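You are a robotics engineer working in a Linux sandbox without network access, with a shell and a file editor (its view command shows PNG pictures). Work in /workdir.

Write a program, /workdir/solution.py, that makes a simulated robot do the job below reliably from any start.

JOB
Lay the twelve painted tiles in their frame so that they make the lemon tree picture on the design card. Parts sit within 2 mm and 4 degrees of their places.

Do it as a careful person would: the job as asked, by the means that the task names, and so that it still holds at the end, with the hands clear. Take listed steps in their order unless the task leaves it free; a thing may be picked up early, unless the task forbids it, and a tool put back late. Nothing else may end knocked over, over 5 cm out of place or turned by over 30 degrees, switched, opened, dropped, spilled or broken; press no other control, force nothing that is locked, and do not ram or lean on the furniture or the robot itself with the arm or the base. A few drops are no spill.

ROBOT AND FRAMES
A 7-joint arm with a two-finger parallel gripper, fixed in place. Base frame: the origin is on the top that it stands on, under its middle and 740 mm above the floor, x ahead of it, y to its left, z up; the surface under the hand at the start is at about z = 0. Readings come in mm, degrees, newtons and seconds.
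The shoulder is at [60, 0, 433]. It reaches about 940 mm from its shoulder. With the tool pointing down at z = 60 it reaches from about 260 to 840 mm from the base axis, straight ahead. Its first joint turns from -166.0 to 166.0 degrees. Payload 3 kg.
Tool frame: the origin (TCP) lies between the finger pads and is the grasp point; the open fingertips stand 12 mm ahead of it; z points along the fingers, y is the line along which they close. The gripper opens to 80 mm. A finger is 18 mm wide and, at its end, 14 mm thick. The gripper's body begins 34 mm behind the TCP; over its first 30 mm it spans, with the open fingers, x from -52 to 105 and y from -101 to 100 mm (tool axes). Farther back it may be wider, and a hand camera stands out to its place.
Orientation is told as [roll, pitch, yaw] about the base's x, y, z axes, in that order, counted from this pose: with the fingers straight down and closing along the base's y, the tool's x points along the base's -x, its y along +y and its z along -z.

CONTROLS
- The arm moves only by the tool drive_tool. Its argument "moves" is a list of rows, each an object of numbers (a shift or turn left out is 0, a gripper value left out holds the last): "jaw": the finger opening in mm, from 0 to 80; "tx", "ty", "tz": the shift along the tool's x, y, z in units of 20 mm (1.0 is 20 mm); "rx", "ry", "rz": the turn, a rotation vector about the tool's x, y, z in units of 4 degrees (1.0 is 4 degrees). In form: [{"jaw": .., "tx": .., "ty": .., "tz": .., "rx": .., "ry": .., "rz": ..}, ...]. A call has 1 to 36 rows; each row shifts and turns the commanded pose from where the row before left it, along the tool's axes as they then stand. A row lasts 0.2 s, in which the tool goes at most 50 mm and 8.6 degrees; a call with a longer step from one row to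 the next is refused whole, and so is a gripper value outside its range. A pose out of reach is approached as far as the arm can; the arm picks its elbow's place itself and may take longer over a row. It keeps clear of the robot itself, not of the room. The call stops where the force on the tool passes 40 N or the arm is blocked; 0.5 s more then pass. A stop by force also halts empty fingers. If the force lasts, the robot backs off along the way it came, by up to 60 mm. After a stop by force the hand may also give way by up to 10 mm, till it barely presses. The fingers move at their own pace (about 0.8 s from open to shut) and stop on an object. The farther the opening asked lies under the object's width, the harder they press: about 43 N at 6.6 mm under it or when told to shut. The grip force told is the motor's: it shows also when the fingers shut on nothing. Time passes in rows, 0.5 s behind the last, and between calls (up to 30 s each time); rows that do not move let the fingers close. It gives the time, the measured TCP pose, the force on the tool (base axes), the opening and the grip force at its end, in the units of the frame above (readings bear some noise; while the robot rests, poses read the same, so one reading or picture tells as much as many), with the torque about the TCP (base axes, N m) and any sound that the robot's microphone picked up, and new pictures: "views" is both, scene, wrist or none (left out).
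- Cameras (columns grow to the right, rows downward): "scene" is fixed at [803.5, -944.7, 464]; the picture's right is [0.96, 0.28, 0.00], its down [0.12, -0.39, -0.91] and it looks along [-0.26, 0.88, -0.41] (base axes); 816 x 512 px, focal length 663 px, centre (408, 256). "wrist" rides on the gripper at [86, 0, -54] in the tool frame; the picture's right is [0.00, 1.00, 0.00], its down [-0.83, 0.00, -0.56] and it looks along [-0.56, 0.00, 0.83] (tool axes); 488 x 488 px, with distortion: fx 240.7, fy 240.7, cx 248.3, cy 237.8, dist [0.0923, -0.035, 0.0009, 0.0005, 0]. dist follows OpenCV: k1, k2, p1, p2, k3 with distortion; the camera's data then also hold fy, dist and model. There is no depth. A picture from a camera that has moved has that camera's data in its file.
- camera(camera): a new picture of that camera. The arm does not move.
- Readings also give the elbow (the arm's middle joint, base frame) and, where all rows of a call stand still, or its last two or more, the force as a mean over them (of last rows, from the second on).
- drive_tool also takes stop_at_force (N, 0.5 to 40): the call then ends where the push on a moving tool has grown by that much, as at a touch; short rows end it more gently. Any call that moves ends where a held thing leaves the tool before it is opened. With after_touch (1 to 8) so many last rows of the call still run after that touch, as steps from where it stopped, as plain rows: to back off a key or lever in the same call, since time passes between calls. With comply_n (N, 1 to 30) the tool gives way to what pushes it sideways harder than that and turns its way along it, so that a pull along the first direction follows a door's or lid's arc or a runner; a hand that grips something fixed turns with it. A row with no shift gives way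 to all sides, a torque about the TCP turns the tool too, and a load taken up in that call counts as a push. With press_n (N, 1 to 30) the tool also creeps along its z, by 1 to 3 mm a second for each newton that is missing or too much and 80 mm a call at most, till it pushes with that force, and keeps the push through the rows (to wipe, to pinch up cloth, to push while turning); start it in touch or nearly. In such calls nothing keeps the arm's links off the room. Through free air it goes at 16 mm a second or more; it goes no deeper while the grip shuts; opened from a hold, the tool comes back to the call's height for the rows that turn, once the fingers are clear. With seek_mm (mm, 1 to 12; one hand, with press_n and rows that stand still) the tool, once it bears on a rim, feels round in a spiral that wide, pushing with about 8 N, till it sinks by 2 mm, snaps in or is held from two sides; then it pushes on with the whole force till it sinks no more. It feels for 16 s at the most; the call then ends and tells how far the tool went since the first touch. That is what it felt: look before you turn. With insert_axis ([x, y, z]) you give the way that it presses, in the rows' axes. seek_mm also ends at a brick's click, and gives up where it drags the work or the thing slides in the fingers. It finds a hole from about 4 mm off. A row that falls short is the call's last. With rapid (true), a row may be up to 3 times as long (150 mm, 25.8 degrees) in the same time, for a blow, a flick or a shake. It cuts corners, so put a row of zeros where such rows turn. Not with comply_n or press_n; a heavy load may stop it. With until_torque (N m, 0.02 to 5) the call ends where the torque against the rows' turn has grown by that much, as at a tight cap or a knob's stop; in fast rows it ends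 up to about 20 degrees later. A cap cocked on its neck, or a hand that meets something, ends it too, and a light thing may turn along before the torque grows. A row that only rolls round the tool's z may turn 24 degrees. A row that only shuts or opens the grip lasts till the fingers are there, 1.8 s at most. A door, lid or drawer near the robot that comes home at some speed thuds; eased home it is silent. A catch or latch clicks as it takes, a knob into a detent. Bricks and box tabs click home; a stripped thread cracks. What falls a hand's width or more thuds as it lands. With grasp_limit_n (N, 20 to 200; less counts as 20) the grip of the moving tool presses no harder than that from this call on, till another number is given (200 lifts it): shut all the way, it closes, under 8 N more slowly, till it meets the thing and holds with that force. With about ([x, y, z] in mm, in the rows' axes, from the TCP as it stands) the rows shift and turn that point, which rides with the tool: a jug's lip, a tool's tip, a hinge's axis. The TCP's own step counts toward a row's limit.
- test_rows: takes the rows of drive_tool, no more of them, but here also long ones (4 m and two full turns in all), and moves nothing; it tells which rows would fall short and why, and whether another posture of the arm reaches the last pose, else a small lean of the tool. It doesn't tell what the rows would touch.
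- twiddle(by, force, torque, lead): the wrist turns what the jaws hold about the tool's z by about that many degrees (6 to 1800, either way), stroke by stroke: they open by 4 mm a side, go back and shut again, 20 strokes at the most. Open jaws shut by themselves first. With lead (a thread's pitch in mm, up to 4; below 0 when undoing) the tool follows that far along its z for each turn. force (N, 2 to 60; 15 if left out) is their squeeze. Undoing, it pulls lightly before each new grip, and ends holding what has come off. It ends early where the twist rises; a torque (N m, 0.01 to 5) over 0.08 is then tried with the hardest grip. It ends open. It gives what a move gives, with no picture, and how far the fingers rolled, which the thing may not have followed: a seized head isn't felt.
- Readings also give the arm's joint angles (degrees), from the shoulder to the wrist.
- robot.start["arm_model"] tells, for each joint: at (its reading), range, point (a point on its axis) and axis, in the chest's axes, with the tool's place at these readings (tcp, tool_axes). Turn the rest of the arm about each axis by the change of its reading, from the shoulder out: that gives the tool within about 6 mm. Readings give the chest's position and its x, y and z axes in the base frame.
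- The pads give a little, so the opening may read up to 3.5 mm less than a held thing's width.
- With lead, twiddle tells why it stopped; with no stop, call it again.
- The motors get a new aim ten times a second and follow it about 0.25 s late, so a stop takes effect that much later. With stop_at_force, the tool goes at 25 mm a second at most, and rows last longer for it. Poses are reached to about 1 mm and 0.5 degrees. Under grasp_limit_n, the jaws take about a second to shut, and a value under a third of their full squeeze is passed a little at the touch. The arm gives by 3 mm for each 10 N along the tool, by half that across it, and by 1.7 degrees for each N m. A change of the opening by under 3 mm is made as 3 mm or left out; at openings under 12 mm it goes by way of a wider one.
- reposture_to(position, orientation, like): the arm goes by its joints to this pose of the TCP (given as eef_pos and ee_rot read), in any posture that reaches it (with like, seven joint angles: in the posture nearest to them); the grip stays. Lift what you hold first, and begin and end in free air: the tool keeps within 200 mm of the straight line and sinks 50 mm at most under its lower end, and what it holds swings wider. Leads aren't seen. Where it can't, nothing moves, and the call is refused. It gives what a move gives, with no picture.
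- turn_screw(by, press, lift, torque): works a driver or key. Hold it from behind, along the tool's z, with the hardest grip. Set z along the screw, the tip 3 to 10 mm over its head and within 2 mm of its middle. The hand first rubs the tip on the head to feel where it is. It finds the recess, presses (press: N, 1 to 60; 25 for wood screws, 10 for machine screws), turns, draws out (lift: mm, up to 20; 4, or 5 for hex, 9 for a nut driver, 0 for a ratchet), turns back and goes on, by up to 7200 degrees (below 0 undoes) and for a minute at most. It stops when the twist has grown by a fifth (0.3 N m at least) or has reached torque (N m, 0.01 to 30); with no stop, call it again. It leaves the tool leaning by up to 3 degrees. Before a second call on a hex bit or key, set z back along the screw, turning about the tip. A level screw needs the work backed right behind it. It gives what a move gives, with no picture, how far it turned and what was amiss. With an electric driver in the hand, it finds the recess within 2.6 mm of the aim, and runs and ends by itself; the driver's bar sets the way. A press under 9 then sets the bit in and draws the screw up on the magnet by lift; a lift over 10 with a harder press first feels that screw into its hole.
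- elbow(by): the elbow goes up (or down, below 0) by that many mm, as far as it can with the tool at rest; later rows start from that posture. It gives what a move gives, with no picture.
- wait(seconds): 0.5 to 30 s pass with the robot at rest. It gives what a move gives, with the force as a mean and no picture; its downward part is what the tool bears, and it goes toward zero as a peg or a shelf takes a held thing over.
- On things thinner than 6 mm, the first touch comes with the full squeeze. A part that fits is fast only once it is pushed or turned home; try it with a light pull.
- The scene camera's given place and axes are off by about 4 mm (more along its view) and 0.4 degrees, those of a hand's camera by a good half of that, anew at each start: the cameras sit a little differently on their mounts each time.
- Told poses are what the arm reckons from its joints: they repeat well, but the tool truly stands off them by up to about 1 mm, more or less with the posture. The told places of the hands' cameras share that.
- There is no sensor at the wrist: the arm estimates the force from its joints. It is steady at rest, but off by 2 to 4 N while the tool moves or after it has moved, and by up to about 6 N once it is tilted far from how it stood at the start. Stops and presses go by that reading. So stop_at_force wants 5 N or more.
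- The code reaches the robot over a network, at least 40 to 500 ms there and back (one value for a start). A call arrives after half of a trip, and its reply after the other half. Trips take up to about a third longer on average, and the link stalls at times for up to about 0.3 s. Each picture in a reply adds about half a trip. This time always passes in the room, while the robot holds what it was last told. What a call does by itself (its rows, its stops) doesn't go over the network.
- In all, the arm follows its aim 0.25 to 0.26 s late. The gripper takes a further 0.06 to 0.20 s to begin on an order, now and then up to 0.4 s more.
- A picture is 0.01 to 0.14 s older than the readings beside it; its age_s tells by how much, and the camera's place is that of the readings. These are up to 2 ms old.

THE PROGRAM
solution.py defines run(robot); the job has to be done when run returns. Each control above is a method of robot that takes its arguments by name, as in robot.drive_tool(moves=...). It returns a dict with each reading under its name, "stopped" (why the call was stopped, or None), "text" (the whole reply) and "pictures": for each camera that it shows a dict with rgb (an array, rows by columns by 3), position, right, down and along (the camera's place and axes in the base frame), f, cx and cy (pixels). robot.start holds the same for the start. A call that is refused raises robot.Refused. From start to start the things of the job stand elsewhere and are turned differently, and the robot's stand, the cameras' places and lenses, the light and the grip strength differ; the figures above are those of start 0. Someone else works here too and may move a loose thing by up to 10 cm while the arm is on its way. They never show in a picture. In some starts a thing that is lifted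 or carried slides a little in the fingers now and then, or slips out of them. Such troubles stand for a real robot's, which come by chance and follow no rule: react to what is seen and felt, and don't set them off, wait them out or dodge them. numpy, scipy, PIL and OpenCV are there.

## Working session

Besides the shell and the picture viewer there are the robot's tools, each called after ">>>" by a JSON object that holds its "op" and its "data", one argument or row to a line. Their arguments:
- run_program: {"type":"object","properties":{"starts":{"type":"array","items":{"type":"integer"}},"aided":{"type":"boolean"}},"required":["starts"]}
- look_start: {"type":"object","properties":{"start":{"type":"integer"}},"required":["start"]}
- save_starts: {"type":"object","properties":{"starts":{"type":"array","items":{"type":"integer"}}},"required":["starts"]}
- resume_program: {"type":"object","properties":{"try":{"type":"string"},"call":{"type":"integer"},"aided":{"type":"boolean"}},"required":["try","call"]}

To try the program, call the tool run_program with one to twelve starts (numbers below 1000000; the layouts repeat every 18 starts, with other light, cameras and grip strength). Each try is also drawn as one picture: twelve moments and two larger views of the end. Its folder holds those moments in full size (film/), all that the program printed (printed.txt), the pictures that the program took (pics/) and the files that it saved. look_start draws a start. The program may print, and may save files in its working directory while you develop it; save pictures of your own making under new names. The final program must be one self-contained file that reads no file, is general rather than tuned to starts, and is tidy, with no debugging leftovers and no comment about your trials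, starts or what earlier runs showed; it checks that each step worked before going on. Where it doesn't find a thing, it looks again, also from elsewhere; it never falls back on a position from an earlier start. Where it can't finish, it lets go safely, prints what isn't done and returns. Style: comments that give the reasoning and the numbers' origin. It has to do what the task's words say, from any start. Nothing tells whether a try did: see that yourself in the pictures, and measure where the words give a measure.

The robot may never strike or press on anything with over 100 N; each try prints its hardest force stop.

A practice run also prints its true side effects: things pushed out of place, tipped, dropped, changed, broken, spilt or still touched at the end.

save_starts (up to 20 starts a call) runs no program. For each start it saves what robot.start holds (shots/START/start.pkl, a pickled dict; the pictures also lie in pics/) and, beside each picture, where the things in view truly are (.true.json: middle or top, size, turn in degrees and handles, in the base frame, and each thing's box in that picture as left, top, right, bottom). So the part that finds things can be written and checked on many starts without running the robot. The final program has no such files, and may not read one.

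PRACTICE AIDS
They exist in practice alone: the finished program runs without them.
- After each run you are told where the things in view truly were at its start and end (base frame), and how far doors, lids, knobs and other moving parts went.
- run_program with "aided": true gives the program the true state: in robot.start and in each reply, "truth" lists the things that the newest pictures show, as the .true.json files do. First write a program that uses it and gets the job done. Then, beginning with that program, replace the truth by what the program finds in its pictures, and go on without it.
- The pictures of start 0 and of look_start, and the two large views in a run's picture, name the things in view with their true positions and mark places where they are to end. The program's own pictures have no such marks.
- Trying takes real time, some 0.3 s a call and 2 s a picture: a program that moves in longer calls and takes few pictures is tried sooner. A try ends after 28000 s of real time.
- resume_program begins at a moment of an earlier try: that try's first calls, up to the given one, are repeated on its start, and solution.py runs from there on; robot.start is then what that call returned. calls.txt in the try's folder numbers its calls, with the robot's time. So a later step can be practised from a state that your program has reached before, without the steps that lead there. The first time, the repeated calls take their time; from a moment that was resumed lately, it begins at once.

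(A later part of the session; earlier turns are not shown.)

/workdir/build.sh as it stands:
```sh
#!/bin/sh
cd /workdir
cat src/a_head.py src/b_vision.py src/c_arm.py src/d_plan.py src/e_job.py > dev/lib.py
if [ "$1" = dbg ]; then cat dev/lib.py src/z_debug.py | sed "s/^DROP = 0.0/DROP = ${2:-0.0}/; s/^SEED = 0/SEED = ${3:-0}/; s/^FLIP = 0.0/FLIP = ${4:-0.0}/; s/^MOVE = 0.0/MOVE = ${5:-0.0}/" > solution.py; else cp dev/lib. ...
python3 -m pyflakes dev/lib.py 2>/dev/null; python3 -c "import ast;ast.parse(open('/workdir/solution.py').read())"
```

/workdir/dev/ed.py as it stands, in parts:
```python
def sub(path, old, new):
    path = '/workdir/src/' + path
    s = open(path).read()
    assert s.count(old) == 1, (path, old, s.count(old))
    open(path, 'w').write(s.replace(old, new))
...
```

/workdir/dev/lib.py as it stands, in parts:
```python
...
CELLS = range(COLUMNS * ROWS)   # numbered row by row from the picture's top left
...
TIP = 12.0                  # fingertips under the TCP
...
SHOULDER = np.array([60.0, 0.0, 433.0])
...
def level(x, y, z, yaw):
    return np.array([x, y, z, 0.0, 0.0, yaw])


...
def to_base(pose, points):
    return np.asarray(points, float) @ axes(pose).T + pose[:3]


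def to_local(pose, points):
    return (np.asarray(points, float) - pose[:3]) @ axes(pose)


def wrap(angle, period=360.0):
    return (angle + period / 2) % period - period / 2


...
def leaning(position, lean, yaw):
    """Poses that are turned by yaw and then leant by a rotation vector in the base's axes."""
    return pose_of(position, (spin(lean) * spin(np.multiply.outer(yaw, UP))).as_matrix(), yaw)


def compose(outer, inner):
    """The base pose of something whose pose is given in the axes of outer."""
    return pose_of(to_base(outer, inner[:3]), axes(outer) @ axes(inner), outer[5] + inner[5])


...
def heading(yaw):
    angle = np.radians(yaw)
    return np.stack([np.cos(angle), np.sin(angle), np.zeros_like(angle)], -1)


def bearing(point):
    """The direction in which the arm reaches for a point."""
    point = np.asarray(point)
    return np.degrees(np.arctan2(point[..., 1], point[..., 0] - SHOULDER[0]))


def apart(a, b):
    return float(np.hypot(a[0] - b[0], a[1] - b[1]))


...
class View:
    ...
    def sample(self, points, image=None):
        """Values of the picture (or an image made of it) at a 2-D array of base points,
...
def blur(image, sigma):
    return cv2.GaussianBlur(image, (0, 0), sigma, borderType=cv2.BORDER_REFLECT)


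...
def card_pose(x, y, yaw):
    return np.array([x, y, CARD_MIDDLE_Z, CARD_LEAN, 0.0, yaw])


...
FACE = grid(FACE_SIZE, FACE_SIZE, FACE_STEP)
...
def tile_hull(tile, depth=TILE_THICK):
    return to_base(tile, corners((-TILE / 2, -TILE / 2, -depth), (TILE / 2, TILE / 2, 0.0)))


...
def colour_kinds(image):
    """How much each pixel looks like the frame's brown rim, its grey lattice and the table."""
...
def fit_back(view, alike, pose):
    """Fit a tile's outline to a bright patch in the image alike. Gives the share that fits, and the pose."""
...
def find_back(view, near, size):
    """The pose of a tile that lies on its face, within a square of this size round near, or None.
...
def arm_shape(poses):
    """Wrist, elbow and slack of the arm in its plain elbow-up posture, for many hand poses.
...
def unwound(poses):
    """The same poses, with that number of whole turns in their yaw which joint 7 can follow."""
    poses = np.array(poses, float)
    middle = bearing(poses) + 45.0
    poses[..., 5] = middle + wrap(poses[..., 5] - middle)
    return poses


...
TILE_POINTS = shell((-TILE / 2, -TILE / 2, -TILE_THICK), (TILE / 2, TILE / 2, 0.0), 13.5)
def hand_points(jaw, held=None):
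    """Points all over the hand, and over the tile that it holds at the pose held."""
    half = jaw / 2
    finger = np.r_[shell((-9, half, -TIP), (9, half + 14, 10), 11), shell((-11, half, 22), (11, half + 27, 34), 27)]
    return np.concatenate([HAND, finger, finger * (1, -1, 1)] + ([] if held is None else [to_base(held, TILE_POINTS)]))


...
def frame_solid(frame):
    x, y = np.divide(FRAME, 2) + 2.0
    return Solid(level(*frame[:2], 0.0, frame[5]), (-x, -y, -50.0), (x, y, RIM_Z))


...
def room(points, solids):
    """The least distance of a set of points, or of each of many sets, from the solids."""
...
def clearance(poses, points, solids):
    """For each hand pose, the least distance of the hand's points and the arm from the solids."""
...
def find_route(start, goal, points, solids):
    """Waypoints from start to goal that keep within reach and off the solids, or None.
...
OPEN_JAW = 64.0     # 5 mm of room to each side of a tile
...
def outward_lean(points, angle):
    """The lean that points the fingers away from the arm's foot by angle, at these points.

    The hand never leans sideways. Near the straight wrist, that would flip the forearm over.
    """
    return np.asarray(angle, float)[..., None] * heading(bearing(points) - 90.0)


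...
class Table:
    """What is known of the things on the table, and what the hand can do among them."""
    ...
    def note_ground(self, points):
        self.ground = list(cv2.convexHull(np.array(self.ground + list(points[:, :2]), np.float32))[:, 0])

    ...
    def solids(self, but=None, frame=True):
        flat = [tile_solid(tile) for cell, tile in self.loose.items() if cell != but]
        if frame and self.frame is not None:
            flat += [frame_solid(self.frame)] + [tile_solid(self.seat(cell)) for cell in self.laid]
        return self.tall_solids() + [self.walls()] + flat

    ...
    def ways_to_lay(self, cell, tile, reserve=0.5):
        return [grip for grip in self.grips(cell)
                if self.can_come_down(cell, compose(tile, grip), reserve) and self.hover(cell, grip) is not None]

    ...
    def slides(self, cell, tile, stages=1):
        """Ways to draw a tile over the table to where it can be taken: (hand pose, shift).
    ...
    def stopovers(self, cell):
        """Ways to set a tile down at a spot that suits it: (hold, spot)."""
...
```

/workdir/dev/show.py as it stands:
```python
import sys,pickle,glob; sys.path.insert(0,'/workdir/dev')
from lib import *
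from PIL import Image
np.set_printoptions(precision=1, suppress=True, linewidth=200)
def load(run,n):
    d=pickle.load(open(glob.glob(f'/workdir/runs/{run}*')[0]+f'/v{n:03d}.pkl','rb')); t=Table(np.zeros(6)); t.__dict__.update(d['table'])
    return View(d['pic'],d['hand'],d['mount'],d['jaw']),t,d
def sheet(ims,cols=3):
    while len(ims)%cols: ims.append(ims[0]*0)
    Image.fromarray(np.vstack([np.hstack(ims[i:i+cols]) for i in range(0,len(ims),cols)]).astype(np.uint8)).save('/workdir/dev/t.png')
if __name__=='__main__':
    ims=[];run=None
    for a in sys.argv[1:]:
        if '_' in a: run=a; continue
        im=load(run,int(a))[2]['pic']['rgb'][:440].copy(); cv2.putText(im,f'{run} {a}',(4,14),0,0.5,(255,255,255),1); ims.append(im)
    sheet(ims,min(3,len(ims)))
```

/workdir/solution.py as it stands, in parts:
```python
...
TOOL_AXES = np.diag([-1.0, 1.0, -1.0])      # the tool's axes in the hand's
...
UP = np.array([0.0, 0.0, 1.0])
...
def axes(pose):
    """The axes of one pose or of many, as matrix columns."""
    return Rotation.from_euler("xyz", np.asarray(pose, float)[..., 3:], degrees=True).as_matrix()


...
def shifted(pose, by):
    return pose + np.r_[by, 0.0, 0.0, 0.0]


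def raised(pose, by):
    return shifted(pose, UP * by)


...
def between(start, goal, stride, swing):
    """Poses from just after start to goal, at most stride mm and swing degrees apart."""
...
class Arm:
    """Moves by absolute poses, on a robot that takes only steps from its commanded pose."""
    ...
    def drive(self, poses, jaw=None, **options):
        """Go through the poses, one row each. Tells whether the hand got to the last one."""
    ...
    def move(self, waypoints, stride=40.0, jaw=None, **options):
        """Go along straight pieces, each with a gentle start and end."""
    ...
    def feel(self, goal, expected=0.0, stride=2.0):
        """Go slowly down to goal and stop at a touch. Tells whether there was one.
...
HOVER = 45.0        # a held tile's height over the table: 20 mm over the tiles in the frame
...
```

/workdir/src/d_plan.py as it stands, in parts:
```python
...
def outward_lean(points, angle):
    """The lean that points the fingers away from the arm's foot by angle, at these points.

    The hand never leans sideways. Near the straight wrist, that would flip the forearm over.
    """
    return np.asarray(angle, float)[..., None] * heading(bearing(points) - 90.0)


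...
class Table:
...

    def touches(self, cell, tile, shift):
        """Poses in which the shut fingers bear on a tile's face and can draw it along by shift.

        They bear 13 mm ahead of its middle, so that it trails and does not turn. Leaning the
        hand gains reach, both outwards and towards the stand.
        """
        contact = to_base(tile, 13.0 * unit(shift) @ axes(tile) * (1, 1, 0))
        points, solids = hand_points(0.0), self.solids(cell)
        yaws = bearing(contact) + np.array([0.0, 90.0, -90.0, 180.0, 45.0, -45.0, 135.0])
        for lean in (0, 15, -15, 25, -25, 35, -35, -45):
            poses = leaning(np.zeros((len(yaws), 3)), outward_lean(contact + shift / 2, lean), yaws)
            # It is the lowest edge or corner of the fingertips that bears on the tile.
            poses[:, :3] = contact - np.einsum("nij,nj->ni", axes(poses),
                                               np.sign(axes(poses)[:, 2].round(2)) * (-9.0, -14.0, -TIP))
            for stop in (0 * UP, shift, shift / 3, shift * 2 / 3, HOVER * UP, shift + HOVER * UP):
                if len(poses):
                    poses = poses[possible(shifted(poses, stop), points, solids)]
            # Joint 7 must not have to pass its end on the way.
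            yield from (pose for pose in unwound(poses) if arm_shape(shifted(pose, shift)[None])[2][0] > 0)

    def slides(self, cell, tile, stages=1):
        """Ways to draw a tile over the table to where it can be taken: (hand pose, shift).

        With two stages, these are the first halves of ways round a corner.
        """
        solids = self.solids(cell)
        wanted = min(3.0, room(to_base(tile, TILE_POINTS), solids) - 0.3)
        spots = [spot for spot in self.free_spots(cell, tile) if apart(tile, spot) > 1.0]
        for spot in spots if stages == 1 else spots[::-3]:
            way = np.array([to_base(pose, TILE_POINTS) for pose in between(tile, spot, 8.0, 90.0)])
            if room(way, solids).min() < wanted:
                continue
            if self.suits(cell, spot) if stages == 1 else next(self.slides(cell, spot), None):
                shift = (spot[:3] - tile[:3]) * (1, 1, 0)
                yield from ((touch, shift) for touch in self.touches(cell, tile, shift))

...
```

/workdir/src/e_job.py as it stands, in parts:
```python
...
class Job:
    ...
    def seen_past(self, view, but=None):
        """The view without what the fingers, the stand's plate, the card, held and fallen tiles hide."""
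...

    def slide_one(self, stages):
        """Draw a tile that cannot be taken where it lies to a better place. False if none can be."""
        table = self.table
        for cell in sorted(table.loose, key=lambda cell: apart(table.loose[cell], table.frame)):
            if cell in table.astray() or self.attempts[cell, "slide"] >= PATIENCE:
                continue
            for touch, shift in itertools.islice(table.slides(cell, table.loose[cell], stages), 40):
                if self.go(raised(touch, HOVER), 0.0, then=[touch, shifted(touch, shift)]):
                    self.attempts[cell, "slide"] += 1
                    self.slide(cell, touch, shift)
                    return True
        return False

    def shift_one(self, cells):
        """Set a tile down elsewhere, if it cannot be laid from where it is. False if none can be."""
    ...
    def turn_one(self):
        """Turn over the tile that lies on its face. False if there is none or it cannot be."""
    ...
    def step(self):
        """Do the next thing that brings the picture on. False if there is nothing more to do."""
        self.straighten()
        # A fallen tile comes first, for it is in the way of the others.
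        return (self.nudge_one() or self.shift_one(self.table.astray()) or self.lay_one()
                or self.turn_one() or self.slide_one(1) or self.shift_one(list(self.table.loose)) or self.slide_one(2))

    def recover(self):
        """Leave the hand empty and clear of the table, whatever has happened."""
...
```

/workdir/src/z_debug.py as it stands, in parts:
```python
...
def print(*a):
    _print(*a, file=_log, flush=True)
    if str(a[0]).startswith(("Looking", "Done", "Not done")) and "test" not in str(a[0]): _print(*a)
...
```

View /workdir/dev/t.png

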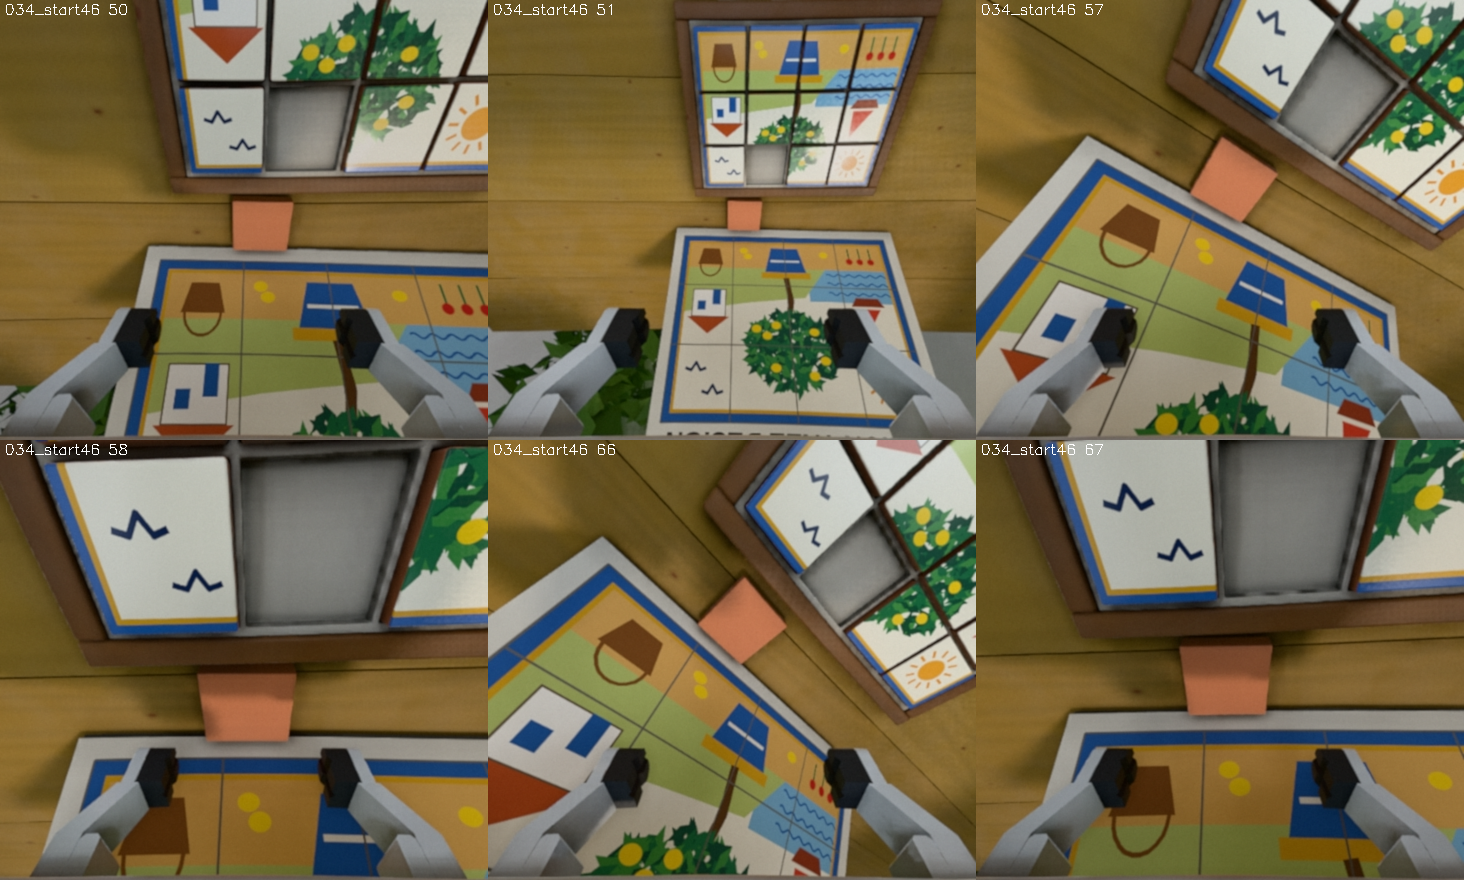

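```bash
cd /workdir && sed -n 174,184p runs/034_start46/log.txt | cut -c1-190; awk '$2>468 && $2<515' runs/034_start46/calls.txt; grep -B1 -A1 "passed its" runs/034_start4[1-59]/log.txt | cut -c1-210; python3 - <<'E'
import pickle
d=pickle.load(open('/workdir/shots/0/start.pkl','rb'))
for j in d['arm_model']['joints'] if isinstance(d['arm_model'],dict) and 'joints' in d['arm_model'] else [d['arm_model']]: print(j)
E
```

```text
  [497s] turn_one [] False 
  [506s] feel [] True ('slide', 'off', array([ 0.4,  0.4,  5.8,  0. , -0.2,  0.3]), 'held', None)
  [512s] wipe [] None (array([115.,   0.,   0.]), array([388.8,   4.6,  73.6,   0.1,  14.8,   1.9]), [2.7, -0.1, -0.2])
    [517s] look 43 at [381.5   5.6  66.8  -0.3   0.2 -20.7] q [ -2  30   8 160  24 -11   3]
  [517s] locate [1] [378.1   7.4  13.2   0.2   0.6 339.9] 
  [521s] feel [] False ('take', 'off', array([-0.9, -0.2, -0.5, -0.1,  0.1, -0.3]), 'held', None)
  [525s] take [1] True (52.8, array([0. , 0. , 8.3, 0. , 0. , 0. ]))
  DROPPED 1 [-34.9  55.9   6.7   0.    0.   -0.9]
Looking again: test drop.
    [536s] look 44 at [ 562.2 -101.1  146.9    0.    -0.1  -45. ] q [  7  27 -16 133  19  22  20]
  [536s] locate [1] [554.8 -89.5  33.4  -1.4  14.7 309.6] ASTRAY
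233 468.4 s drive_tool
234 469.4 s drive_tool
235 470.2 s camera
236 472.2 s test_rows
237 474.9 s drive_tool
238 480.7 s drive_tool
239 482.4 s drive_tool
240 484.5 s drive_tool
241 484.9 s camera
242 486.7 s test_rows
243 487.7 s drive_tool
244 493.5 s drive_tool
245 494.5 s drive_tool
246 496.6 s drive_tool
247 496.9 s camera
248 498.7 s test_rows
249 499.8 s drive_tool
250 505.7 s drive_tool
251 510.4 s drive_tool
252 512.5 s drive_tool
253 512.8 s camera
254 513.5 s test_rows
runs/034_start41/log.txt-  [95s] find_frame [] True [526.5 -97.6  18.4  -0.1   0.1 -48.3]
runs/034_start41/log.txt:    STOP stopped in row 13: the force on the tool passed its limit at 40 N (the read [ 545.  -118.4   30.4    0.     0.   -48.1] [0.4, -0.4, 0.0]
runs/034_start41/log.txt-  [100s] feel [] True ('put_in', 'off', array([-0.1,  0.4,  4.9,  0. ,  0. ,  0. ]), 'held', array([ 0.7,  0.3, -2.8,  0. ,  0. , -0.1]))
--
runs/034_start41/log.txt-  [360s] feel [] True ('slide', 'off', array([-0.5,  0.1,  6.8, -0.2,  0.1, -0.2]), 'held', None)
runs/034_start41/log.txt:    STOP stopped in row 5: the force on the tool passed its limit at 40 N (the readi [ 491.8 -145.9   37.4    0.     0.   -18.9] [-0.4, -0.2, 1.3]
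runs/034_start41/log.txt-  [364s] wipe [] None (array([-3.5,  3.9,  0. ]), array([ 491.9, -145.5,   87.6,    0. ,    0. ,  -18.9]), [-0.1, -0.7, -0.6])
--
runs/034_start41/log.txt-  [510s] feel [] True ('slide', 'off', array([ 0.2, -1.1, 11.9,  0.2, -0.1, -0.1]), 'held', None)
runs/034_start41/log.txt:    STOP stopped in row 7: the force on the tool passed its limit at 40 N (the readi [ 611.8 -245.7   35.6    0.3    0.1  -24.2] [-0.6, -0.6, -1.6]
runs/034_start41/log.txt-  [514s] wipe [] None (array([50.,  0., -0.]), array([ 611.8, -245.6,   85.4,    0.3,    0. ,  -24.2]), [0.4, 0.0, -1.3])
--
runs/034_start43/log.txt-  [322s] find_frame [] True [ 303.8 -298.3   18.4   -0.2    0.1 -121.6]
runs/034_start43/log.txt:    STOP stopped in row 13: the force on the tool passed its limit at 40 N (the read [ 318.5 -273.3   30.6   -0.1    0.  -121.4] [-0.4, 0.6, 0.1]
runs/034_start43/log.txt-  [327s] feel [] True ('put_in', 'off', array([-0.2, -0.5,  4.4, -0.1,  0. ,  0.2]), 'held', array([  0.5,   0.8,  -3.5,   0. ,   0. , 360. ]))
--
runs/034_start44/log.txt-  [168s] feel [] True ('slide', 'off', array([ 0. ,  0.3,  6. , -0.1, -0.2, -0.2]), 'held', None)
runs/034_start44/log.txt:    STOP stopped in row 6: the force on the tool passed its limit at 40 N (the readi [305.4 245.3  41.4  -0.2  -0.3  43.9] [0.1, -0.3, 0.6]
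runs/034_start44/log.txt-  [172s] wipe [] None (array([-10.5,  -2.4,   0. ]), array([305.4, 245.4,  91.3,  -0.2,  -0.3,  43.9]), [-1.0, -1.8, 1.8])
--
runs/034_start44/log.txt-  [212s] find_frame [] True [360.  296.9  17.9  -0.1  -0.1 -12.4]
runs/034_start44/log.txt:    STOP stopped in row 11: the force on the tool passed its limit at 45 N (the read [400.2 347.8  32.2   0.1   0.1 -12.4] [-1.1, -2.5, 0.7]
runs/034_start44/log.txt-  [217s] feel [] True ('put_in', 'off', array([-0.2,  0.1,  6.8,  0.1,  0.1, -0. ]), 'held', array([ 0.5, -0.3, -2.7,  0. ,  0. , -0.1]))
--
runs/034_start45/log.txt-  [112s] feel [] True ('slide', 'off', array([-0.7,  0.3,  7.4, -0.1,  0.1, -0.2]), 'held', None)
runs/034_start45/log.txt:    STOP stopped in row 6: the force on the tool passed its limit at 40 N (the readi [ 238.  -470.1   37.7    0.1    0.1  -69.1] [0.3, -1.7, 0.0]
runs/034_start45/log.txt-  [116s] wipe [] None (array([ 0.3, -8.5,  0. ]), array([ 238. , -470.9,   87.8,    0. ,    0.1,  -69.2]), [0.3, -0.4, 0.2])
--
runs/034_start49/log.txt-  [358s] find_frame [] True [435.1 220.7  18.3   0.5  -0.   68.8]
runs/034_start49/log.txt:    STOP stopped in row 10: the force on the tool passed its limit at 40 N (the read [478.2 173.1  37.7   0.4   0.1  69. ] [-0.4, 0.5, -1.3]
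runs/034_start49/log.txt-  [362s] feel [] True ('put_in', 'off', array([-0.2,  0.8,  7.5,  0.4,  0.1, -0.2]), 'held', array([ 0.5, -0.2, -7.5,  0. ,  0. , -0.4]))
--
runs/034_start49/log.txt-  [465s] feel [] True ('slide', 'off', array([-0.1,  0.5, 14.6,  0. , -0.1, -0.1]), 'held', None)
runs/034_start49/log.txt:    STOP stopped in row 9: the force on the tool passed its limit at 50 N (the readi [346.5 373.2  38.9  -0.2  -0.2  50.4] [0.0, -0.7, 0.7]
runs/034_start49/log.txt-  [469s] wipe [] None (array([ 0., 50., -0.]), array([347.1, 372.4,  89. ,  -0.1,  -0.2,  50.4]), [0.6, 1.9, -3.3])
{'at': [11.91, -0.38, 0.04, 136.79, 0.04, 43.54, 12.04], 'range': [[-164.0, 164.0], [-99.0, 99.0], [-164.0, 164.0], [6.0, 174.0], [-164.0, 164.0], [-33.0, 179.0], [-209.0, 119.0]], 'point': [[60.0, 0.0, 0.0], [60.0, 0.0, 0.0], [57.9, -0.4, 316.0], [138.6, 16.6, 316.6], [456.1, 83.9, 95.4], [456.1, 83.9, 95.4], [542.3, 102.1, -11.5]], 'axis': [[0.0, 0.0, 1.0], [-0.2064, 0.9785, 0.0], [-0.0066, -0.0014, 1.0], [-0.2071, 0.9783, 0.0], [0.6746, 0.1428, -0.7242], [-0.2065, 0.9784, 0.0005], [0.0008, 0.0007, -1.0]], 'slides': [False, False, False, False, False, False, False], 'tcp': [542.4, 102.2, -111.5], 'tool_axes': [[-1.0, 0.0021, -0.0008], [0.0021, 1.0, 0.0007], [0.0008, 0.0007, -1.0]]}
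```

```bash
cd /workdir && ./build.sh && cat >> solution.py <<'E'


def run(robot):
    import re
    np.set_printoptions(precision=1, suppress=True, linewidth=200)
    arm = Arm.__new__(Arm); arm.robot = robot; arm.pose = np.zeros(6); arm.take(robot.start); arm.aim = arm.pose.copy()
    last = {}
    take = arm.take
    def take2(reply):
        take(reply); last["r"] = reply
        m = re.search(r"row (\d+).*limit at (\d+)", reply["stopped"] or "")
        if m: last["s"].append((last["what"], int(m.group(1)), int(m.group(2))))
    arm.take = take2
    top = arm.pose.copy(); print(top, np.round(arm.joints))
    touch = raised(top, -HOVER)
    res = collections.defaultdict(list)
    sign = 1
    for rep in range(48):
        kind = "ABC"[(rep // 2) % 3]
        last["s"] = res[kind]; last["what"] = "move"
        arm.move([raised(touch, 7.0)], 15.0)
        last["what"] = "feel"
        hit = arm.feel(raised(touch, -6.0), 9.5)
        z0, f0 = arm.pose[2], last["r"]["ft_force"]
        shift = np.array([30.0 * sign, 0, 0]) if sign > 0 else np.array([top[0] - arm.pose[0], 0, 0])
        axis = list(map(float, -UP @ axes(arm.aim) @ TOOL_AXES))
        last["what"] = "wipe"
        if kind == "A":
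            arm.drive([arm.aim] * 4 + list(between(arm.aim, shifted(arm.aim, shift), 8.0, 1.0)), press_n=9.0, insert_axis=axis)
        elif kind == "B":
            arm.drive(between(arm.aim, raised(arm.aim, -2.5), 0.6, 1.0))
            f0 = (f0, last["r"]["ft_force"])
            arm.drive([arm.aim] * 1 + list(between(arm.aim, shifted(arm.aim, shift), 8.0, 1.0)), press_n=9.0, insert_axis=axis)
        else:
            low = raised(arm.aim, -3.5)
            arm.drive(list(between(arm.aim, low, 0.7, 1.0)) + list(between(low, shifted(low, shift), 8.0, 1.0)))
        if rep < 12: print(kind, hit, round(z0, 1), f0, "->", arm.pose[:3], last["r"]["ft_force"])
        x = arm.pose[0]
        last["what"] = "rise"
        arm.move([raised(arm.aim, 14.0)], 8.0); arm.aim = arm.pose.copy()
        touch[0] = x; sign = -sign
    print(dict(res))
E
```

```text
(no output)
```

>>> {"op": "resume_program", "data": {
  "try": "034_start46",
  "call": 237
}}

```text
start 46: the program ran to its end; ended at 828 s after 208 calls; force stops 20, the hardest at 56 N; side effects: none; picture: runs/035_start46/film.png
truly, at the start (base frame, mm): tile frame middle [537.0, -155.0, 10.0], turned -45.0 degrees; painted tile middle [829.0, -225.0, 6.0], turned 42.0 degrees; painted tile middle [265.0, 6.0, 6.0], turned -21.0 degrees; painted tile middle [733.0, -468.0, 6.0], turned 51.0 degrees; painted tile middle [374.0, -243.0, 6.0], turned 128.0 degrees; painted tile middle [722.0, -248.0, 6.0], turned -162.0 degrees; painted tile middle [433.0, -365.0, 6.0], turned 155.0 degrees; painted tile middle [316.0, -80.0, 6.0], turned -153.0 degrees; painted tile middle [320.0, 124.0, 6.0], turned 49.0 degrees; painted tile middle [666.0, -405.0, 7.0], turned 147.0 degrees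; painted tile middle [474.0, 69.0, 7.0], turned 18.0 degrees; painted tile middle [763.0, -341.0, 7.0], turned -100.0 degrees; painted tile middle [398.0, -13.0, 7.0], turned -59.0 degrees; design card middle [723.0, 38.0, 133.0], turned -47.0 degrees
truly, at the end (base frame, mm): tile frame middle [537.0, -155.0, 10.0], turned -45.0 degrees; painted tile middle [517.0, -53.0, 18.0], turned -45.0 degrees; painted tile middle [240.0, 15.0, 6.0], turned -20.0 degrees; painted tile middle [733.0, -468.0, 6.0], turned 51.0 degrees; painted tile middle [640.0, -176.0, 18.0], turned -45.0 degrees; painted tile middle [475.0, -94.0, 18.0], turned -45.0 degrees; painted tile middle [517.0, -135.0, 18.0], turned -45.0 degrees; painted tile middle [558.0, -176.0, 18.0], turned -45.0 degrees; painted tile middle [599.0, -217.0, 18.0], turned -45.0 degrees; painted tile middle [435.0, -135.0, 19.0], turned -45.0 degrees; painted tile middle [476.0, -176.0, 19.0], turned -45.0 degrees; painted tile middle [517.0, -217.0, 19.0], turned -45.0 degrees; painted tile middle [558.0, -258.0, 19.0], turned -45.0 degrees; design card middle [723.0, 38.0, 133.0], turned -47.0 degrees
[274.2   5.2  71.9   0.1  14.9   1.8] [  3.  25.   3. 171.  16.  -0. -12.]
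A True 26.6 [3.1, -1.6, 0.2] -> [304.2   5.1  26.2] [-0.1, -0.1, 10.0]
A True 27.2 [2.2, -1.3, 0.8] -> [276.6   5.6  26.2] [7.1, -3.7, 10.3]
B True 26.5 ([1.6, -0.7, 1.0], [0.4, -0.6, 5.7]) -> [277.5   5.4  26.5] [2.8, -1.1, 1.7]
B True 26.9 ([1.7, -0.2, 0.8], [1.4, -0.7, 2.3]) -> [278.4   5.5  26.5] [1.8, -0.7, -0.4]
C True 26.7 [1.5, -0.5, 0.0] -> [307.    4.9  26.3] [-2.2, -1.0, 11.7]
C True 26.5 [3.0, -0.9, 1.2] -> [307.1   5.7  26.5] [1.8, -0.3, 1.3]
A True 26.7 [2.4, -0.2, -0.4] -> [337.9   4.7  26.6] [0.9, -0.3, 6.7]
A True 26.3 [4.1, -1.8, 5.4] -> [276.5   5.4  26.3] [6.7, 0.5, 11.1]
B True 26.7 ([2.7, -0.7, 1.0], [1.0, -0.1, 14.7]) -> [305.8   5.   26.2] [-1.8, -0.7, 9.2]
B True 26.7 ([2.0, -1.4, 1.3], [0.5, -1.0, 8.2]) -> [276.3   5.7  26.2] [5.1, -2.0, 7.0]
C True 26.5 [1.9, -1.2, 1.3] -> [304.8   5.5  26.4] [-3.9, 1.0, 12.1]
C True 26.7 [1.9, -1.1, 1.5] -> [305.5   5.3  26.7] [3.1, 0.5, 0.4]
{'A': [('feel', 6, 47), ('feel', 6, 40), ('wipe', 6, 56), ('feel', 7, 40), ('feel', 7, 42)], 'B': [('wipe', 1, 47), ('wipe', 1, 40), ('feel', 6, 40), ('feel', 6, 41), ('wipe', 5, 46), ('wipe', 4, 40)], 'C': [('feel', 6, 40), ('wipe', 4, 42), ('feel', 6, 40), ('feel', 7, 40), ('wipe', 5, 42), ('wipe', 8, 40), ('feel', 7, 40), ('feel', 7, 40), ('wipe', 5, 42)]}
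```

```bash
cd /workdir/dev && cat t_plan.py | head -80; cat ed.py; python3 - <<'E'
import pickle
c=pickle.load(open('cards.pkl','rb')); print(type(c), len(c)); print(list(c.items())[:2] if isinstance(c,dict) else c[:2])
E
```

```text
import sys,time,pickle,json; sys.path.insert(0,'dev')
from lib import *
np.set_printoptions(precision=0,suppress=True,linewidth=160)
cards=pickle.load(open('dev/cards.pkl','rb'))
def table_of(s):
    T=json.load(open(f'shots/{s}/pics/000_scene.true.json'))['things']; t=Table(); t.card=cards[s].copy(); t.card[2]=CARD_MIDDLE_Z
    t.frame=level(*T[0]['centre'][:2],18,t.card[5]+wrap(T[0]['yaw']-t.card[5],180))
    t.loose={c:level(*T[c+1]['centre'][:2],12.7,T[c+1]['yaw']) for c in CELLS}
    t.ground=[p[:2] for x in t.loose.values() for p in tile_hull(x)]+[p[:2] for p in frame_solid(t.frame).corners]+[t.card[:2]]
    return t
if __name__=='__main__':
  for s in map(int,sys.argv[1:]) if len(sys.argv)>1 else range(18):
    t=table_of(s); t0=time.time(); log=[]; d=pickle.load(open(f'shots/{s}/start.pkl','rb')); at=unwound(np.r_[d['eef_pos'],d['ee_rot']])
    def go(goal,pts):
        global at
        goal=unwound(goal); t1=time.time(); r=find_route(at,goal,pts,t.solids())
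        if r is None or len(r)>1 or time.time()-t1>1: log.append(f'[route {r and len(r)} {time.time()-t1:.1f}s z{r and max(p[2] for p in r):.0f}]' if r else f'[NO ROUTE {at} {goal}]')
        at=goal
    p,f=viewpoints(t.card[:3],300,unit(heading(t.card[5]+90)-1.4*UP)); ok=possible(p,hand_points(80),t.solids(),15); i=np.flatnonzero(ok)[f[ok].argmin()]; log.append(f'card flaw {f[i]:.0f} {p[i]}'); go(p[i],hand_points(80))
    p,f=viewpoints(t.frame[:3],380,-UP); ok=possible(p,hand_points(80),t.solids(),15); i=np.flatnonzero(ok)[f[ok].argmin()]; log.append(f'frame flaw {f[i]:.0f}'); go(p[i],hand_points(80))
    for it in range(30):
        if not t.loose: break
        plans=[(effort(at,unwound(compose(t.loose[c],g)))+effort(unwound(compose(t.loose[c],g)),t.hover(c,g))+60*g[2],c,g) for c in t.loose for g in t.ways_to_lay(c,t.loose[c])]
        if plans:
            _,c,g=min(plans,key=lambda p:p[0]); go(compose(t.loose[c],raised(g,HOVER)),hand_points(64)); del t.loose[c]; go(t.hover(c,g),hand_points(54,inverse(g))); t.laid.add(c); log.append(f'{c}{"sd"[int(g[2]<7)]}'); continue
        for c in t.loose:
            sl=next(t.slides(c,t.loose[c]),None) or next(t.slides(c,t.loose[c],2),None)
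            if sl: go(raised(sl[0],HOVER),hand_points(0)); at=unwound(raised(shifted(*sl),HOVER)); log.append(f'slide{c}(r{apart(t.loose[c],SHOULDER):.0f} p{slope(sl[0]):.0f} y{sl[0][5]-bearing(sl[0]):.0f} d{np.linalg.norm(sl[1]):.0f})'); t.loose[c]=shifted(t.loose[c],sl[1]); break
        else:
            for c in t.loose:
                st=next(t.stopovers(c),None)
                if st: log.append(f'stop{c}'); t.loose[c]=st[1]; break
            else: log.append(f'STUCK {t.loose}'); break
    print(s,f'{time.time()-t0:.1f}s',*log,flush=True)
def sub(path, old, new):
    path = '/workdir/src/' + path
    s = open(path).read()
    assert s.count(old) == 1, (path, old, s.count(old))
    open(path, 'w').write(s.replace(old, new))
def span(path, first, last, new):
    """replace from first up to (not including) last"""
    path = '/workdir/src/' + path
    s = open(path).read()
    assert s.count(first) == 1, (path, first, s.count(first))
    a = s.index(first); b = s.index(last, a + 1) if last else len(s)
    open(path, 'w').write(s[:a] + new + s[b:])
<class 'dict'> 18
[(0, array([ 7.43625169e+02,  1.93419018e+01,  1.29625753e+02,  6.00606683e+01,
       -1.37462323e-01, -4.08615361e+01])), (1, array([ 3.41785247e+02, -7.59208689e+01,  1.32589556e+02,  6.01170335e+01,
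        2.27861839e-01,  3.73542106e+00]))]
```

```bash
cd /workdir && ./build.sh && cat > dev/t_mc.py <<'E'
import sys,time,pickle,json,glob,re; sys.path.insert(0,'/workdir/dev')
from lib import *
np.set_printoptions(precision=0,suppress=True,linewidth=160)
CARDS=[(744.7,23.9,-41.1),(342.7,-72,3.4),(416.9,532.1,-0.7),(691.6,70.6,-49.9),(713.7,-83.2,-133.4),(682.9,86.9,-52.2),(622.6,142,-47.7),(601.3,29.2,-44.2),(333.3,530.6,2.7),(509.2,-429,-90.7),(703.9,17.5,-46.9),(483.4,-459.8,-89.8),(292.7,257.4,45.1),(524.2,554.6,-3.9),(520.1,-120,-177.4),(655.7,32.1,-44.9),(648,139.3,-41),(634.2,130.3,-35)]
def table_of(s):
    T=json.load(open(f'/workdir/shots/{s}/pics/000_scene.true.json'))['things']; d=pickle.load(open(f'/workdir/shots/{s}/start.pkl','rb'))
    t=Table(unwound(np.r_[d['eef_pos'],d['ee_rot']])); t.card=card_pose(*CARDS[s])
    t.frame=level(*T[0]['centre'][:2],18,t.card[5]+wrap(T[0]['yaw']-t.card[5],180))
    tiles=[x for x in T if x['name']=='painted tile']
    t.loose={c:level(*x['centre'][:2],12.7,x['yaw']) for c,x in enumerate(tiles)}
    for x in t.loose.values(): t.note_ground(tile_hull(x))
    t.note_ground(frame_solid(t.frame).corners); t.note_ground(t.card[None])
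    return t
def cases(s,K):
    t=table_of(s); rng=np.random.default_rng(s); out=[]
    for c,tile in t.loose.items():
        n=0
        for _ in range(100):
            p=shifted(tile,rng.uniform(45,100)*heading(rng.uniform(0,360))); p[5]+=rng.uniform(-8,8)
            if room(to_base(p,TILE_POINTS),t.solids(c))>0 and apart(p,SHOULDER)<850 and cv2.pointPolygonTest(np.array(t.ground),tuple(p[:2]),True)>-70:
                out.append((c,p)); n+=1
                if n==K: break
    return out
def solve(s,c,p):
    t=table_of(s); t.loose={c:p}; t.laid=set(CELLS)-{c}; t.note_ground(tile_hull(p))
    at=unwound(raised(level(*t.frame[:3],0),60))
    ok=lambda goal,jaw: find_route(at,unwound(goal),hand_points(jaw),t.solids()) is not None
    if any(ok(raised(compose(p,g),HOVER),OPEN_JAW) for g in t.ways_to_lay(c,p)): return 'lay'
    if any(ok(raised(x[0],HOVER),0) for x in itertools.islice(t.slides(c,p),40)): return 'slide'
    if any(ok(raised(compose(p,x[0]),HOVER),OPEN_JAW) for x in itertools.islice(t.stopovers(c),12)): return 'shift'
    if any(ok(raised(x[0],HOVER),0) for x in itertools.islice(t.slides(c,p,2),40)): return 'slide2'
    return 'STUCK'
def show(s,c,p):
    t=table_of(s); return f'{s} {c} {p[[0,1,5]]} reach {apart(p,SHOULDER):.0f} card {to_local(level(*t.card[:3],t.card[5]),p[:3])[:2]}'
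if __name__=='__main__':
    tally=collections.Counter(); stuck=[]
    part=int(sys.argv[1])
    for s in range(part,18,2):
        for c,p in cases(s,5):
            t0=time.time(); r=solve(s,c,p); tally[r]+=1
            if r=='STUCK' or time.time()-t0>8: print(r,show(s,c,p),f'{time.time()-t0:.0f}s',flush=True)
            if r=='STUCK': stuck.append((s,c,p))
    print(tally); pickle.dump(stuck,open(f'/workdir/dev/stuck{part}.pkl','wb'))
E
export OMP_NUM_THREADS=1 OPENBLAS_NUM_THREADS=1; (timeout 560 python3 dev/t_mc.py 0 > dev/mc0.out 2>&1 &) ; timeout 560 python3 dev/t_mc.py 1 > dev/mc1.out 2>&1; sleep 5; cat dev/mc0.out dev/mc1.out
```

```text
STUCK 2 5 [ 676.  584. -142.] reach 848 card [258.  55.] 12s
STUCK 2 5 [ 691.  557. -147.] reach 842 card [274.  28.] 17s
STUCK 2 5 [ 675.  580. -155.] reach 845 card [257.  51.] 15s
STUCK 2 11 [132. 202. 128.] reach 214 card [-281. -334.] 23s
STUCK 2 11 [103. 203. 135.] reach 207 card [-310. -333.] 38s
STUCK 8 3 [  71.  206. -172.] reach 207 card [-277. -312.] 53s
STUCK 8 3 [  73.  197. -179.] reach 197 card [-276. -321.] 53s
STUCK 8 3 [ 107.  205. -178.] reach 210 card [-241. -315.] 57s
STUCK 8 7 [-77. 178.  75.] reach 224 card [-426. -333.] 36s
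STUCK 8 7 [-42. 206.  89.] reach 230 card [-390. -307.] 42s
STUCK 3 2 [ 898. -142. -127.] reach 850 card [295.  21.] 25s
STUCK 7 4 [ 809. -127.   47.] reach 760 card [258.  33.] 12s
STUCK 7 4 [ 801. -105.   35.] reach 748 card [236.  43.] 11s
STUCK 9 6 [ 135. -135.  -18.] reach 154 card [-289. -378.] 31s
STUCK 9 10 [ 534. -664.  -48.] reach 816 card [235.  28.] 8s
STUCK 9 10 [ 524. -661.  -37.] reach 808 card [232.  18.] 8s
STUCK 13 1 [  4. 186. 175.] reach 194 card [-493. -403.] 37s
slide2 13 6 [ 167.   63. -181.] reach 124 card [-323. -514.] 11s
STUCK 13 6 [ 116.  146. -177.] reach 156 card [-379. -436.] 43s
STUCK 13 6 [ 140.  148. -170.] reach 168 card [-356. -432.] 45s
STUCK 15 10 [ 823. -116.  -55.] reach 772 card [223.  13.] 14s
Counter({'lay': 351, 'slide': 174, 'STUCK': 10, 'slide2': 5})
```

```bash
cd /workdir && cat dev/mc0.out | tail -4; cat > dev/t_side.py <<'E'
from t_mc import *
S=[(2,5,676,584,-142),(2,5,691,557,-147),(2,5,675,580,-155),(3,2,898,-142,-127),(7,4,809,-127,47),(7,4,801,-105,35),(7,4,806,-111,41),(9,10,534,-664,-48),(9,10,524,-661,-37),(15,10,823,-116,-55)]
if __name__=='__main__':
  for s,c,x,y,a in S:
    p=level(x,y,12.7,a); t=table_of(s); t.loose={c:p}; t.laid=set(CELLS)-{c}; t.note_ground(tile_hull(p))
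    pts,sol=hand_points(0),t.solids(c); out=[]
    away=heading(t.card[5])*np.sign(to_local(level(*t.card[:3],t.card[5]),p[:3])[0])
    for off in (0,13,20):
      contact=p[:3]+off*away
      best={}
      for lean in (0,15,25,35,45):
        for side in (0,15,-15,25,-25,35,-35):
            yaws=bearing(contact)+np.arange(-90,181,15.)
            poses=leaning(np.zeros((len(yaws),3)),outward_lean(contact,lean)+side*heading(bearing(contact)),yaws)
            poses[:,:3]=contact-np.einsum("nij,nj->ni",axes(poses),np.sign(axes(poses)[:,2].round(2))*(-9.,-14.,-TIP))
            poses=unwound(poses); sl=arm_shape(poses)[2]
            cl=np.minimum(clearance(poses,pts[pts[:,2]>15],sol),clearance(raised(poses,45),pts,sol))
            ok=sl>0.5
            if ok.any(): best[lean,side]=(round(cl[ok].max()),int((cl[ok]>0.5).sum()))
      print(show(s,c,p) if off==0 else '   ',off,sorted(best.items(),key=lambda kv:-kv[1][0])[:4], 'plain',max([v for k,v in best.items() if k[1]==0],default=None))
E
cd dev && python3 t_side.py
```

```text
STUCK 8 7 [-77. 178.  75.] reach 224 card [-426. -333.] 36s
STUCK 8 7 [-42. 206.  89.] reach 230 card [-390. -307.] 42s
STUCK 8 7 [-27. 204.  82.] reach 222 card [-375. -309.] 31s
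STUCK 8 11 [ 25. 181.  17.] reach 185 card [-324. -334.] 26s
2 5 [ 676.  584. -142.] reach 849 card [258.  55.] 0 [] plain None
    13 [] plain None
    20 [] plain None
2 5 [ 691.  557. -147.] reach 842 card [274.  28.] 0 [((45, 15), (-21, 0)), ((45, 25), (-28, 0)), ((45, 35), (-35, 0)), ((45, -15), (-54, 0))] plain None
    13 [] plain None
    20 [] plain None
2 5 [ 675.  580. -155.] reach 845 card [257.  51.] 0 [((45, 35), (-52, 0)), ((45, 25), (-61, 0)), ((45, -15), (-63, 0)), ((45, 15), (-70, 0))] plain None
    13 [] plain None
    20 [] plain None
3 2 [ 898. -142. -127.] reach 850 card [296.  21.] 0 [] plain None
    13 [] plain None
    20 [] plain None
7 4 [ 809. -127.   47.] reach 760 card [258.  33.] 0 [((0, 25), (16, 2)), ((15, 25), (10, 4)), ((15, 15), (1, 2)), ((25, 15), (1, 1))] plain (-17, 0)
    13 [((15, 25), (10, 4)), ((15, 15), (1, 1)), ((15, 35), (0, 0)), ((25, 15), (0, 0))] plain (-15, 0)
    20 [((15, 25), (12, 5)), ((15, 35), (7, 4)), ((25, 25), (2, 1)), ((15, 15), (0, 0))] plain (-16, 0)
7 4 [ 801. -105.   35.] reach 748 card [237.  43.] 0 [((15, 25), (5, 1)), ((0, 25), (3, 2)), ((0, 35), (3, 1)), ((15, 35), (-4, 0))] plain (-33, 0)
    13 [((15, 25), (9, 2)), ((0, 25), (7, 2)), ((25, 25), (0, 0)), ((15, 35), (-1, 0))] plain (-24, 0)
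    20 [((15, 25), (9, 3)), ((0, 25), (8, 1)), ((15, 35), (0, 0)), ((25, 25), (0, 0))] plain (-24, 0)
7 4 [ 806. -111.   41.] reach 754 card [244.  42.] 0 [((15, 25), (9, 1)), ((0, 25), (7, 3)), ((0, 35), (0, 0)), ((25, 25), (-2, 0))] plain (-26, 0)
    13 [((15, 25), (9, 3)), ((15, 35), (0, 0)), ((25, 25), (0, 0)), ((15, 15), (-6, 0))] plain (-24, 0)
    20 [((15, 25), (9, 4)), ((15, 35), (0, 0)), ((25, 25), (0, 0)), ((15, 15), (-6, 0))] plain (-23, 0)
9 10 [ 534. -664.  -48.] reach 816 card [235.  28.] 0 [((25, 25), (-12, 0)), ((25, 15), (-13, 0)), ((25, 35), (-14, 0)), ((35, 25), (-14, 0))] plain (-32, 0)
    13 [((35, 15), (-10, 0)), ((35, 25), (-14, 0)), ((45, 15), (-20, 0)), ((35, 35), (-24, 0))] plain (-26, 0)
    20 [((35, 25), (-14, 0)), ((45, 15), (-18, 0)), ((35, 15), (-24, 0)), ((35, 0), (-26, 0))] plain (-26, 0)
9 10 [ 524. -661.  -37.] reach 808 card [232.  18.] 0 [((25, 25), (-11, 0)), ((35, 25), (-14, 0)), ((25, 15), (-15, 0)), ((25, 35), (-17, 0))] plain (-24, 0)
    13 [((25, 25), (-12, 0)), ((35, 15), (-13, 0)), ((35, 25), (-14, 0)), ((25, 15), (-19, 0))] plain (-24, 0)
    20 [((35, 15), (-6, 0)), ((25, 15), (-12, 0)), ((35, 25), (-12, 0)), ((45, 15), (-18, 0))] plain (-19, 0)
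15 10 [ 823. -116.  -55.] reach 772 card [223.  13.] 0 [((15, 25), (-8, 0)), ((15, 35), (-13, 0)), ((25, 35), (-14, 0)), ((15, 15), (-17, 0))] plain (-30, 0)
    13 [((15, 25), (4, 1)), ((15, 15), (-4, 0)), ((15, 35), (-4, 0)), ((25, 25), (-7, 0))] plain (-18, 0)
    20 [((15, 25), (10, 1)), ((15, 15), (3, 1)), ((25, 25), (-1, 0)), ((15, 35), (-2, 0))] plain (-13, 0)
```

```bash
cd /workdir/dev && python3 - <<'E'
from ed import sub
sub('d_plan.py','''    The hand never leans sideways. Near the straight wrist, that would flip the forearm over.
''','''    Leaning sideways is a last resort. Near the straight wrist, it flips the forearm over.
''')
sub('d_plan.py','''    def touches(self, cell, tile, shift):
        """Poses in which the shut fingers bear on a tile's face and can draw it along by shift.

        They bear 13 mm ahead of its middle, so that it trails and does not turn. Leaning the
        hand gains reach, both outwards and towards the stand.
        """''','''    def touches(self, cell, tile, shift, aside=0.0):
        """Poses in which the shut fingers bear on a tile's face and can draw it along by shift.

        They bear 13 mm ahead of its middle, so that it trails and does not turn. Leaning the
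        hand gains reach, both outwards and towards the stand. Leaning it aside too, by that
        angle, lets it reach round the card.
        """''')
sub('d_plan.py','''        yaws = bearing(contact) + np.array([0.0, 90.0, -90.0, 180.0, 45.0, -45.0, 135.0])
        for lean in (0, 15, -15, 25, -25, 35, -35, -45):
            poses = leaning(np.zeros((len(yaws), 3)), outward_lean(contact + shift / 2, lean), yaws)
''','''        yaws = bearing(contact) + (np.arange(-90, 181, 15) if aside else np.array([0, 90, -90, 180, 45, -45, 135]))
        for lean in (0, 15, -15, 25, -25, 35, -35, -45):
            lean = outward_lean(contact + shift / 2, lean) + aside * heading(bearing(contact))
            poses = leaning(np.zeros((len(yaws), 3)), lean, yaws)
''')
sub('d_plan.py','def slides(self, cell, tile, stages=1):','def slides(self, cell, tile, stages=1, aside=0.0):')
sub('d_plan.py','for touch in self.touches(cell, tile, shift))','for touch in self.touches(cell, tile, shift, aside))')
sub('e_job.py','def slide_one(self, stages):','def slide_one(self, stages, aside=0.0):')
sub('e_job.py','table.slides(cell, table.loose[cell], stages), 40)','table.slides(cell, table.loose[cell], stages, aside), 40)')
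sub('e_job.py','''                or self.turn_one() or self.slide_one(1) or self.shift_one(list(self.table.loose)) or self.slide_one(2))
''','''                or self.turn_one() or self.slide_one(1) or self.shift_one(list(self.table.loose))
                or self.slide_one(2) or self.slide_one(1, 25.0) or self.slide_one(1, -25.0))
''')
E
cd .. && ./build.sh && cat > dev/t_side2.py <<'E'
from t_side import *
for s,c,x,y,a in S[4:]:
    p=level(x,y,12.7,a); t=table_of(s); t.loose={c:p}; t.laid=set(CELLS)-{c}; t.note_ground(tile_hull(p))
    at=unwound(raised(level(*t.frame[:3],0),60))
    for aside in (25.,-25.):
        t0=time.time(); r=None
        for touch,shift in itertools.islice(t.slides(c,p,1,aside),40):
            r=find_route(at,unwound(raised(touch,HOVER)),hand_points(0),t.solids())
            if r: break
        print(show(s,c,p),aside,r and (touch,shift,len(r)),f'{time.time()-t0:.0f}s',flush=True)
        if r: break
E
cd dev && python3 t_side2.py
cat > t_b.py <<'E'
from show import *
ims=[]
for n in (50,51,57,58,66,67,70,73,88):
    v,t,d=load('034_start46',n)
    class J: table=t; held=None
    w=Job.seen_past(J,v,-1)
    near=level(678,-96,12.7,-47)
    p=find_back(w,near,280.); q=find_back(v,near,280.)
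    smooth=blur(v.rgb,0.6); c=np.median(v.sample(to_base(near,FACE),smooth)[0].reshape(-1,3),0)
    alike=np.exp(-np.sum((smooth/(c+1)-1)**2,-1)/0.3**2)
    print(n,p,q,c,fit_back(w,alike,near)[0],fit_back(v,alike,near)[0])
    im=np.dstack([alike,colour_kinds(smooth)[...,0],w.open*0.5])*255; ims.append(im[:440])
sheet(ims)
E
python3 t_b.py
```

```text
7 4 [ 809. -127.   47.] reach 760 card [258.  33.] 25.0 (array([ 805., -127.,   30.,  -18.,  -17.,  127.]), array([-35., -35.,   0.]), 2) 1s
7 4 [ 801. -105.   35.] reach 748 card [237.  43.] 25.0 (array([ 800., -107.,   30.,  -18.,  -17.,  129.]), array([-40., -69.,   0.]), 2) 1s
7 4 [ 806. -111.   41.] reach 754 card [244.  42.] 25.0 (array([ 808., -115.,   30.,  -13.,  -21.,  113.]), array([-40., -69.,   0.]), 2) 1s
9 10 [ 534. -664.  -48.] reach 816 card [235.  28.] 25.0 None 1s
9 10 [ 534. -664.  -48.] reach 816 card [235.  28.] -25.0 None 1s
9 10 [ 524. -661.  -37.] reach 808 card [232.  18.] 25.0 None 1s
9 10 [ 524. -661.  -37.] reach 808 card [232.  18.] -25.0 None 1s
15 10 [ 823. -116.  -55.] reach 772 card [223.  13.] 25.0 None 1s
15 10 [ 823. -116.  -55.] reach 772 card [223.  13.] -25.0 None 1s
50 None [679.2 -94.4   9.3  -0.8  -1.5 -46.7] [180.2 108.4  71.9] 0.65 1.0
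51 None [680.3 -93.3   6.2  -0.5  -1.9 -46.7] [197.1 120.2  81.8] 0.6 1.0
57 [678.6 -94.9  10.1   0.9  -1.3 -46.6] [678.5 -94.5   8.2  -0.6   1.1 -46.3] [197.9 120.6  82.8] 0.6833333333333333 1.0
58 None None [175.7 105.7  70.1] 0.0 0.5166666666666667
66 [678.9 -97.4  19.8   2.3  -8.8 -47.6] [677.8 -94.3   8.3  -0.1  -0.4 -46.7] [193.2 117.4  80.4] 0.6833333333333333 1.0
67 None [677.5 -96.4  14.8  -0.3  -0.4 -46.8] [167.6 100.3  65.9] 0.0 0.5833333333333334
70 None [677.6 -96.7  10.4   7.1  -0.  -46.6] [176.4 106.7  72. ] 0.0 0.6666666666666666
73 None [678.5 -96.    8.9   4.9   0.8 -46.4] [183.2 110.6  74.3] 0.35 0.6833333333333333
88 [678.5 -94.1   7.   -0.6   1.7 -46.1] [678.5 -94.2   7.6  -0.1   0.7 -46.4] [189.1 115.2  79.2] 0.6833333333333333 1.0
```

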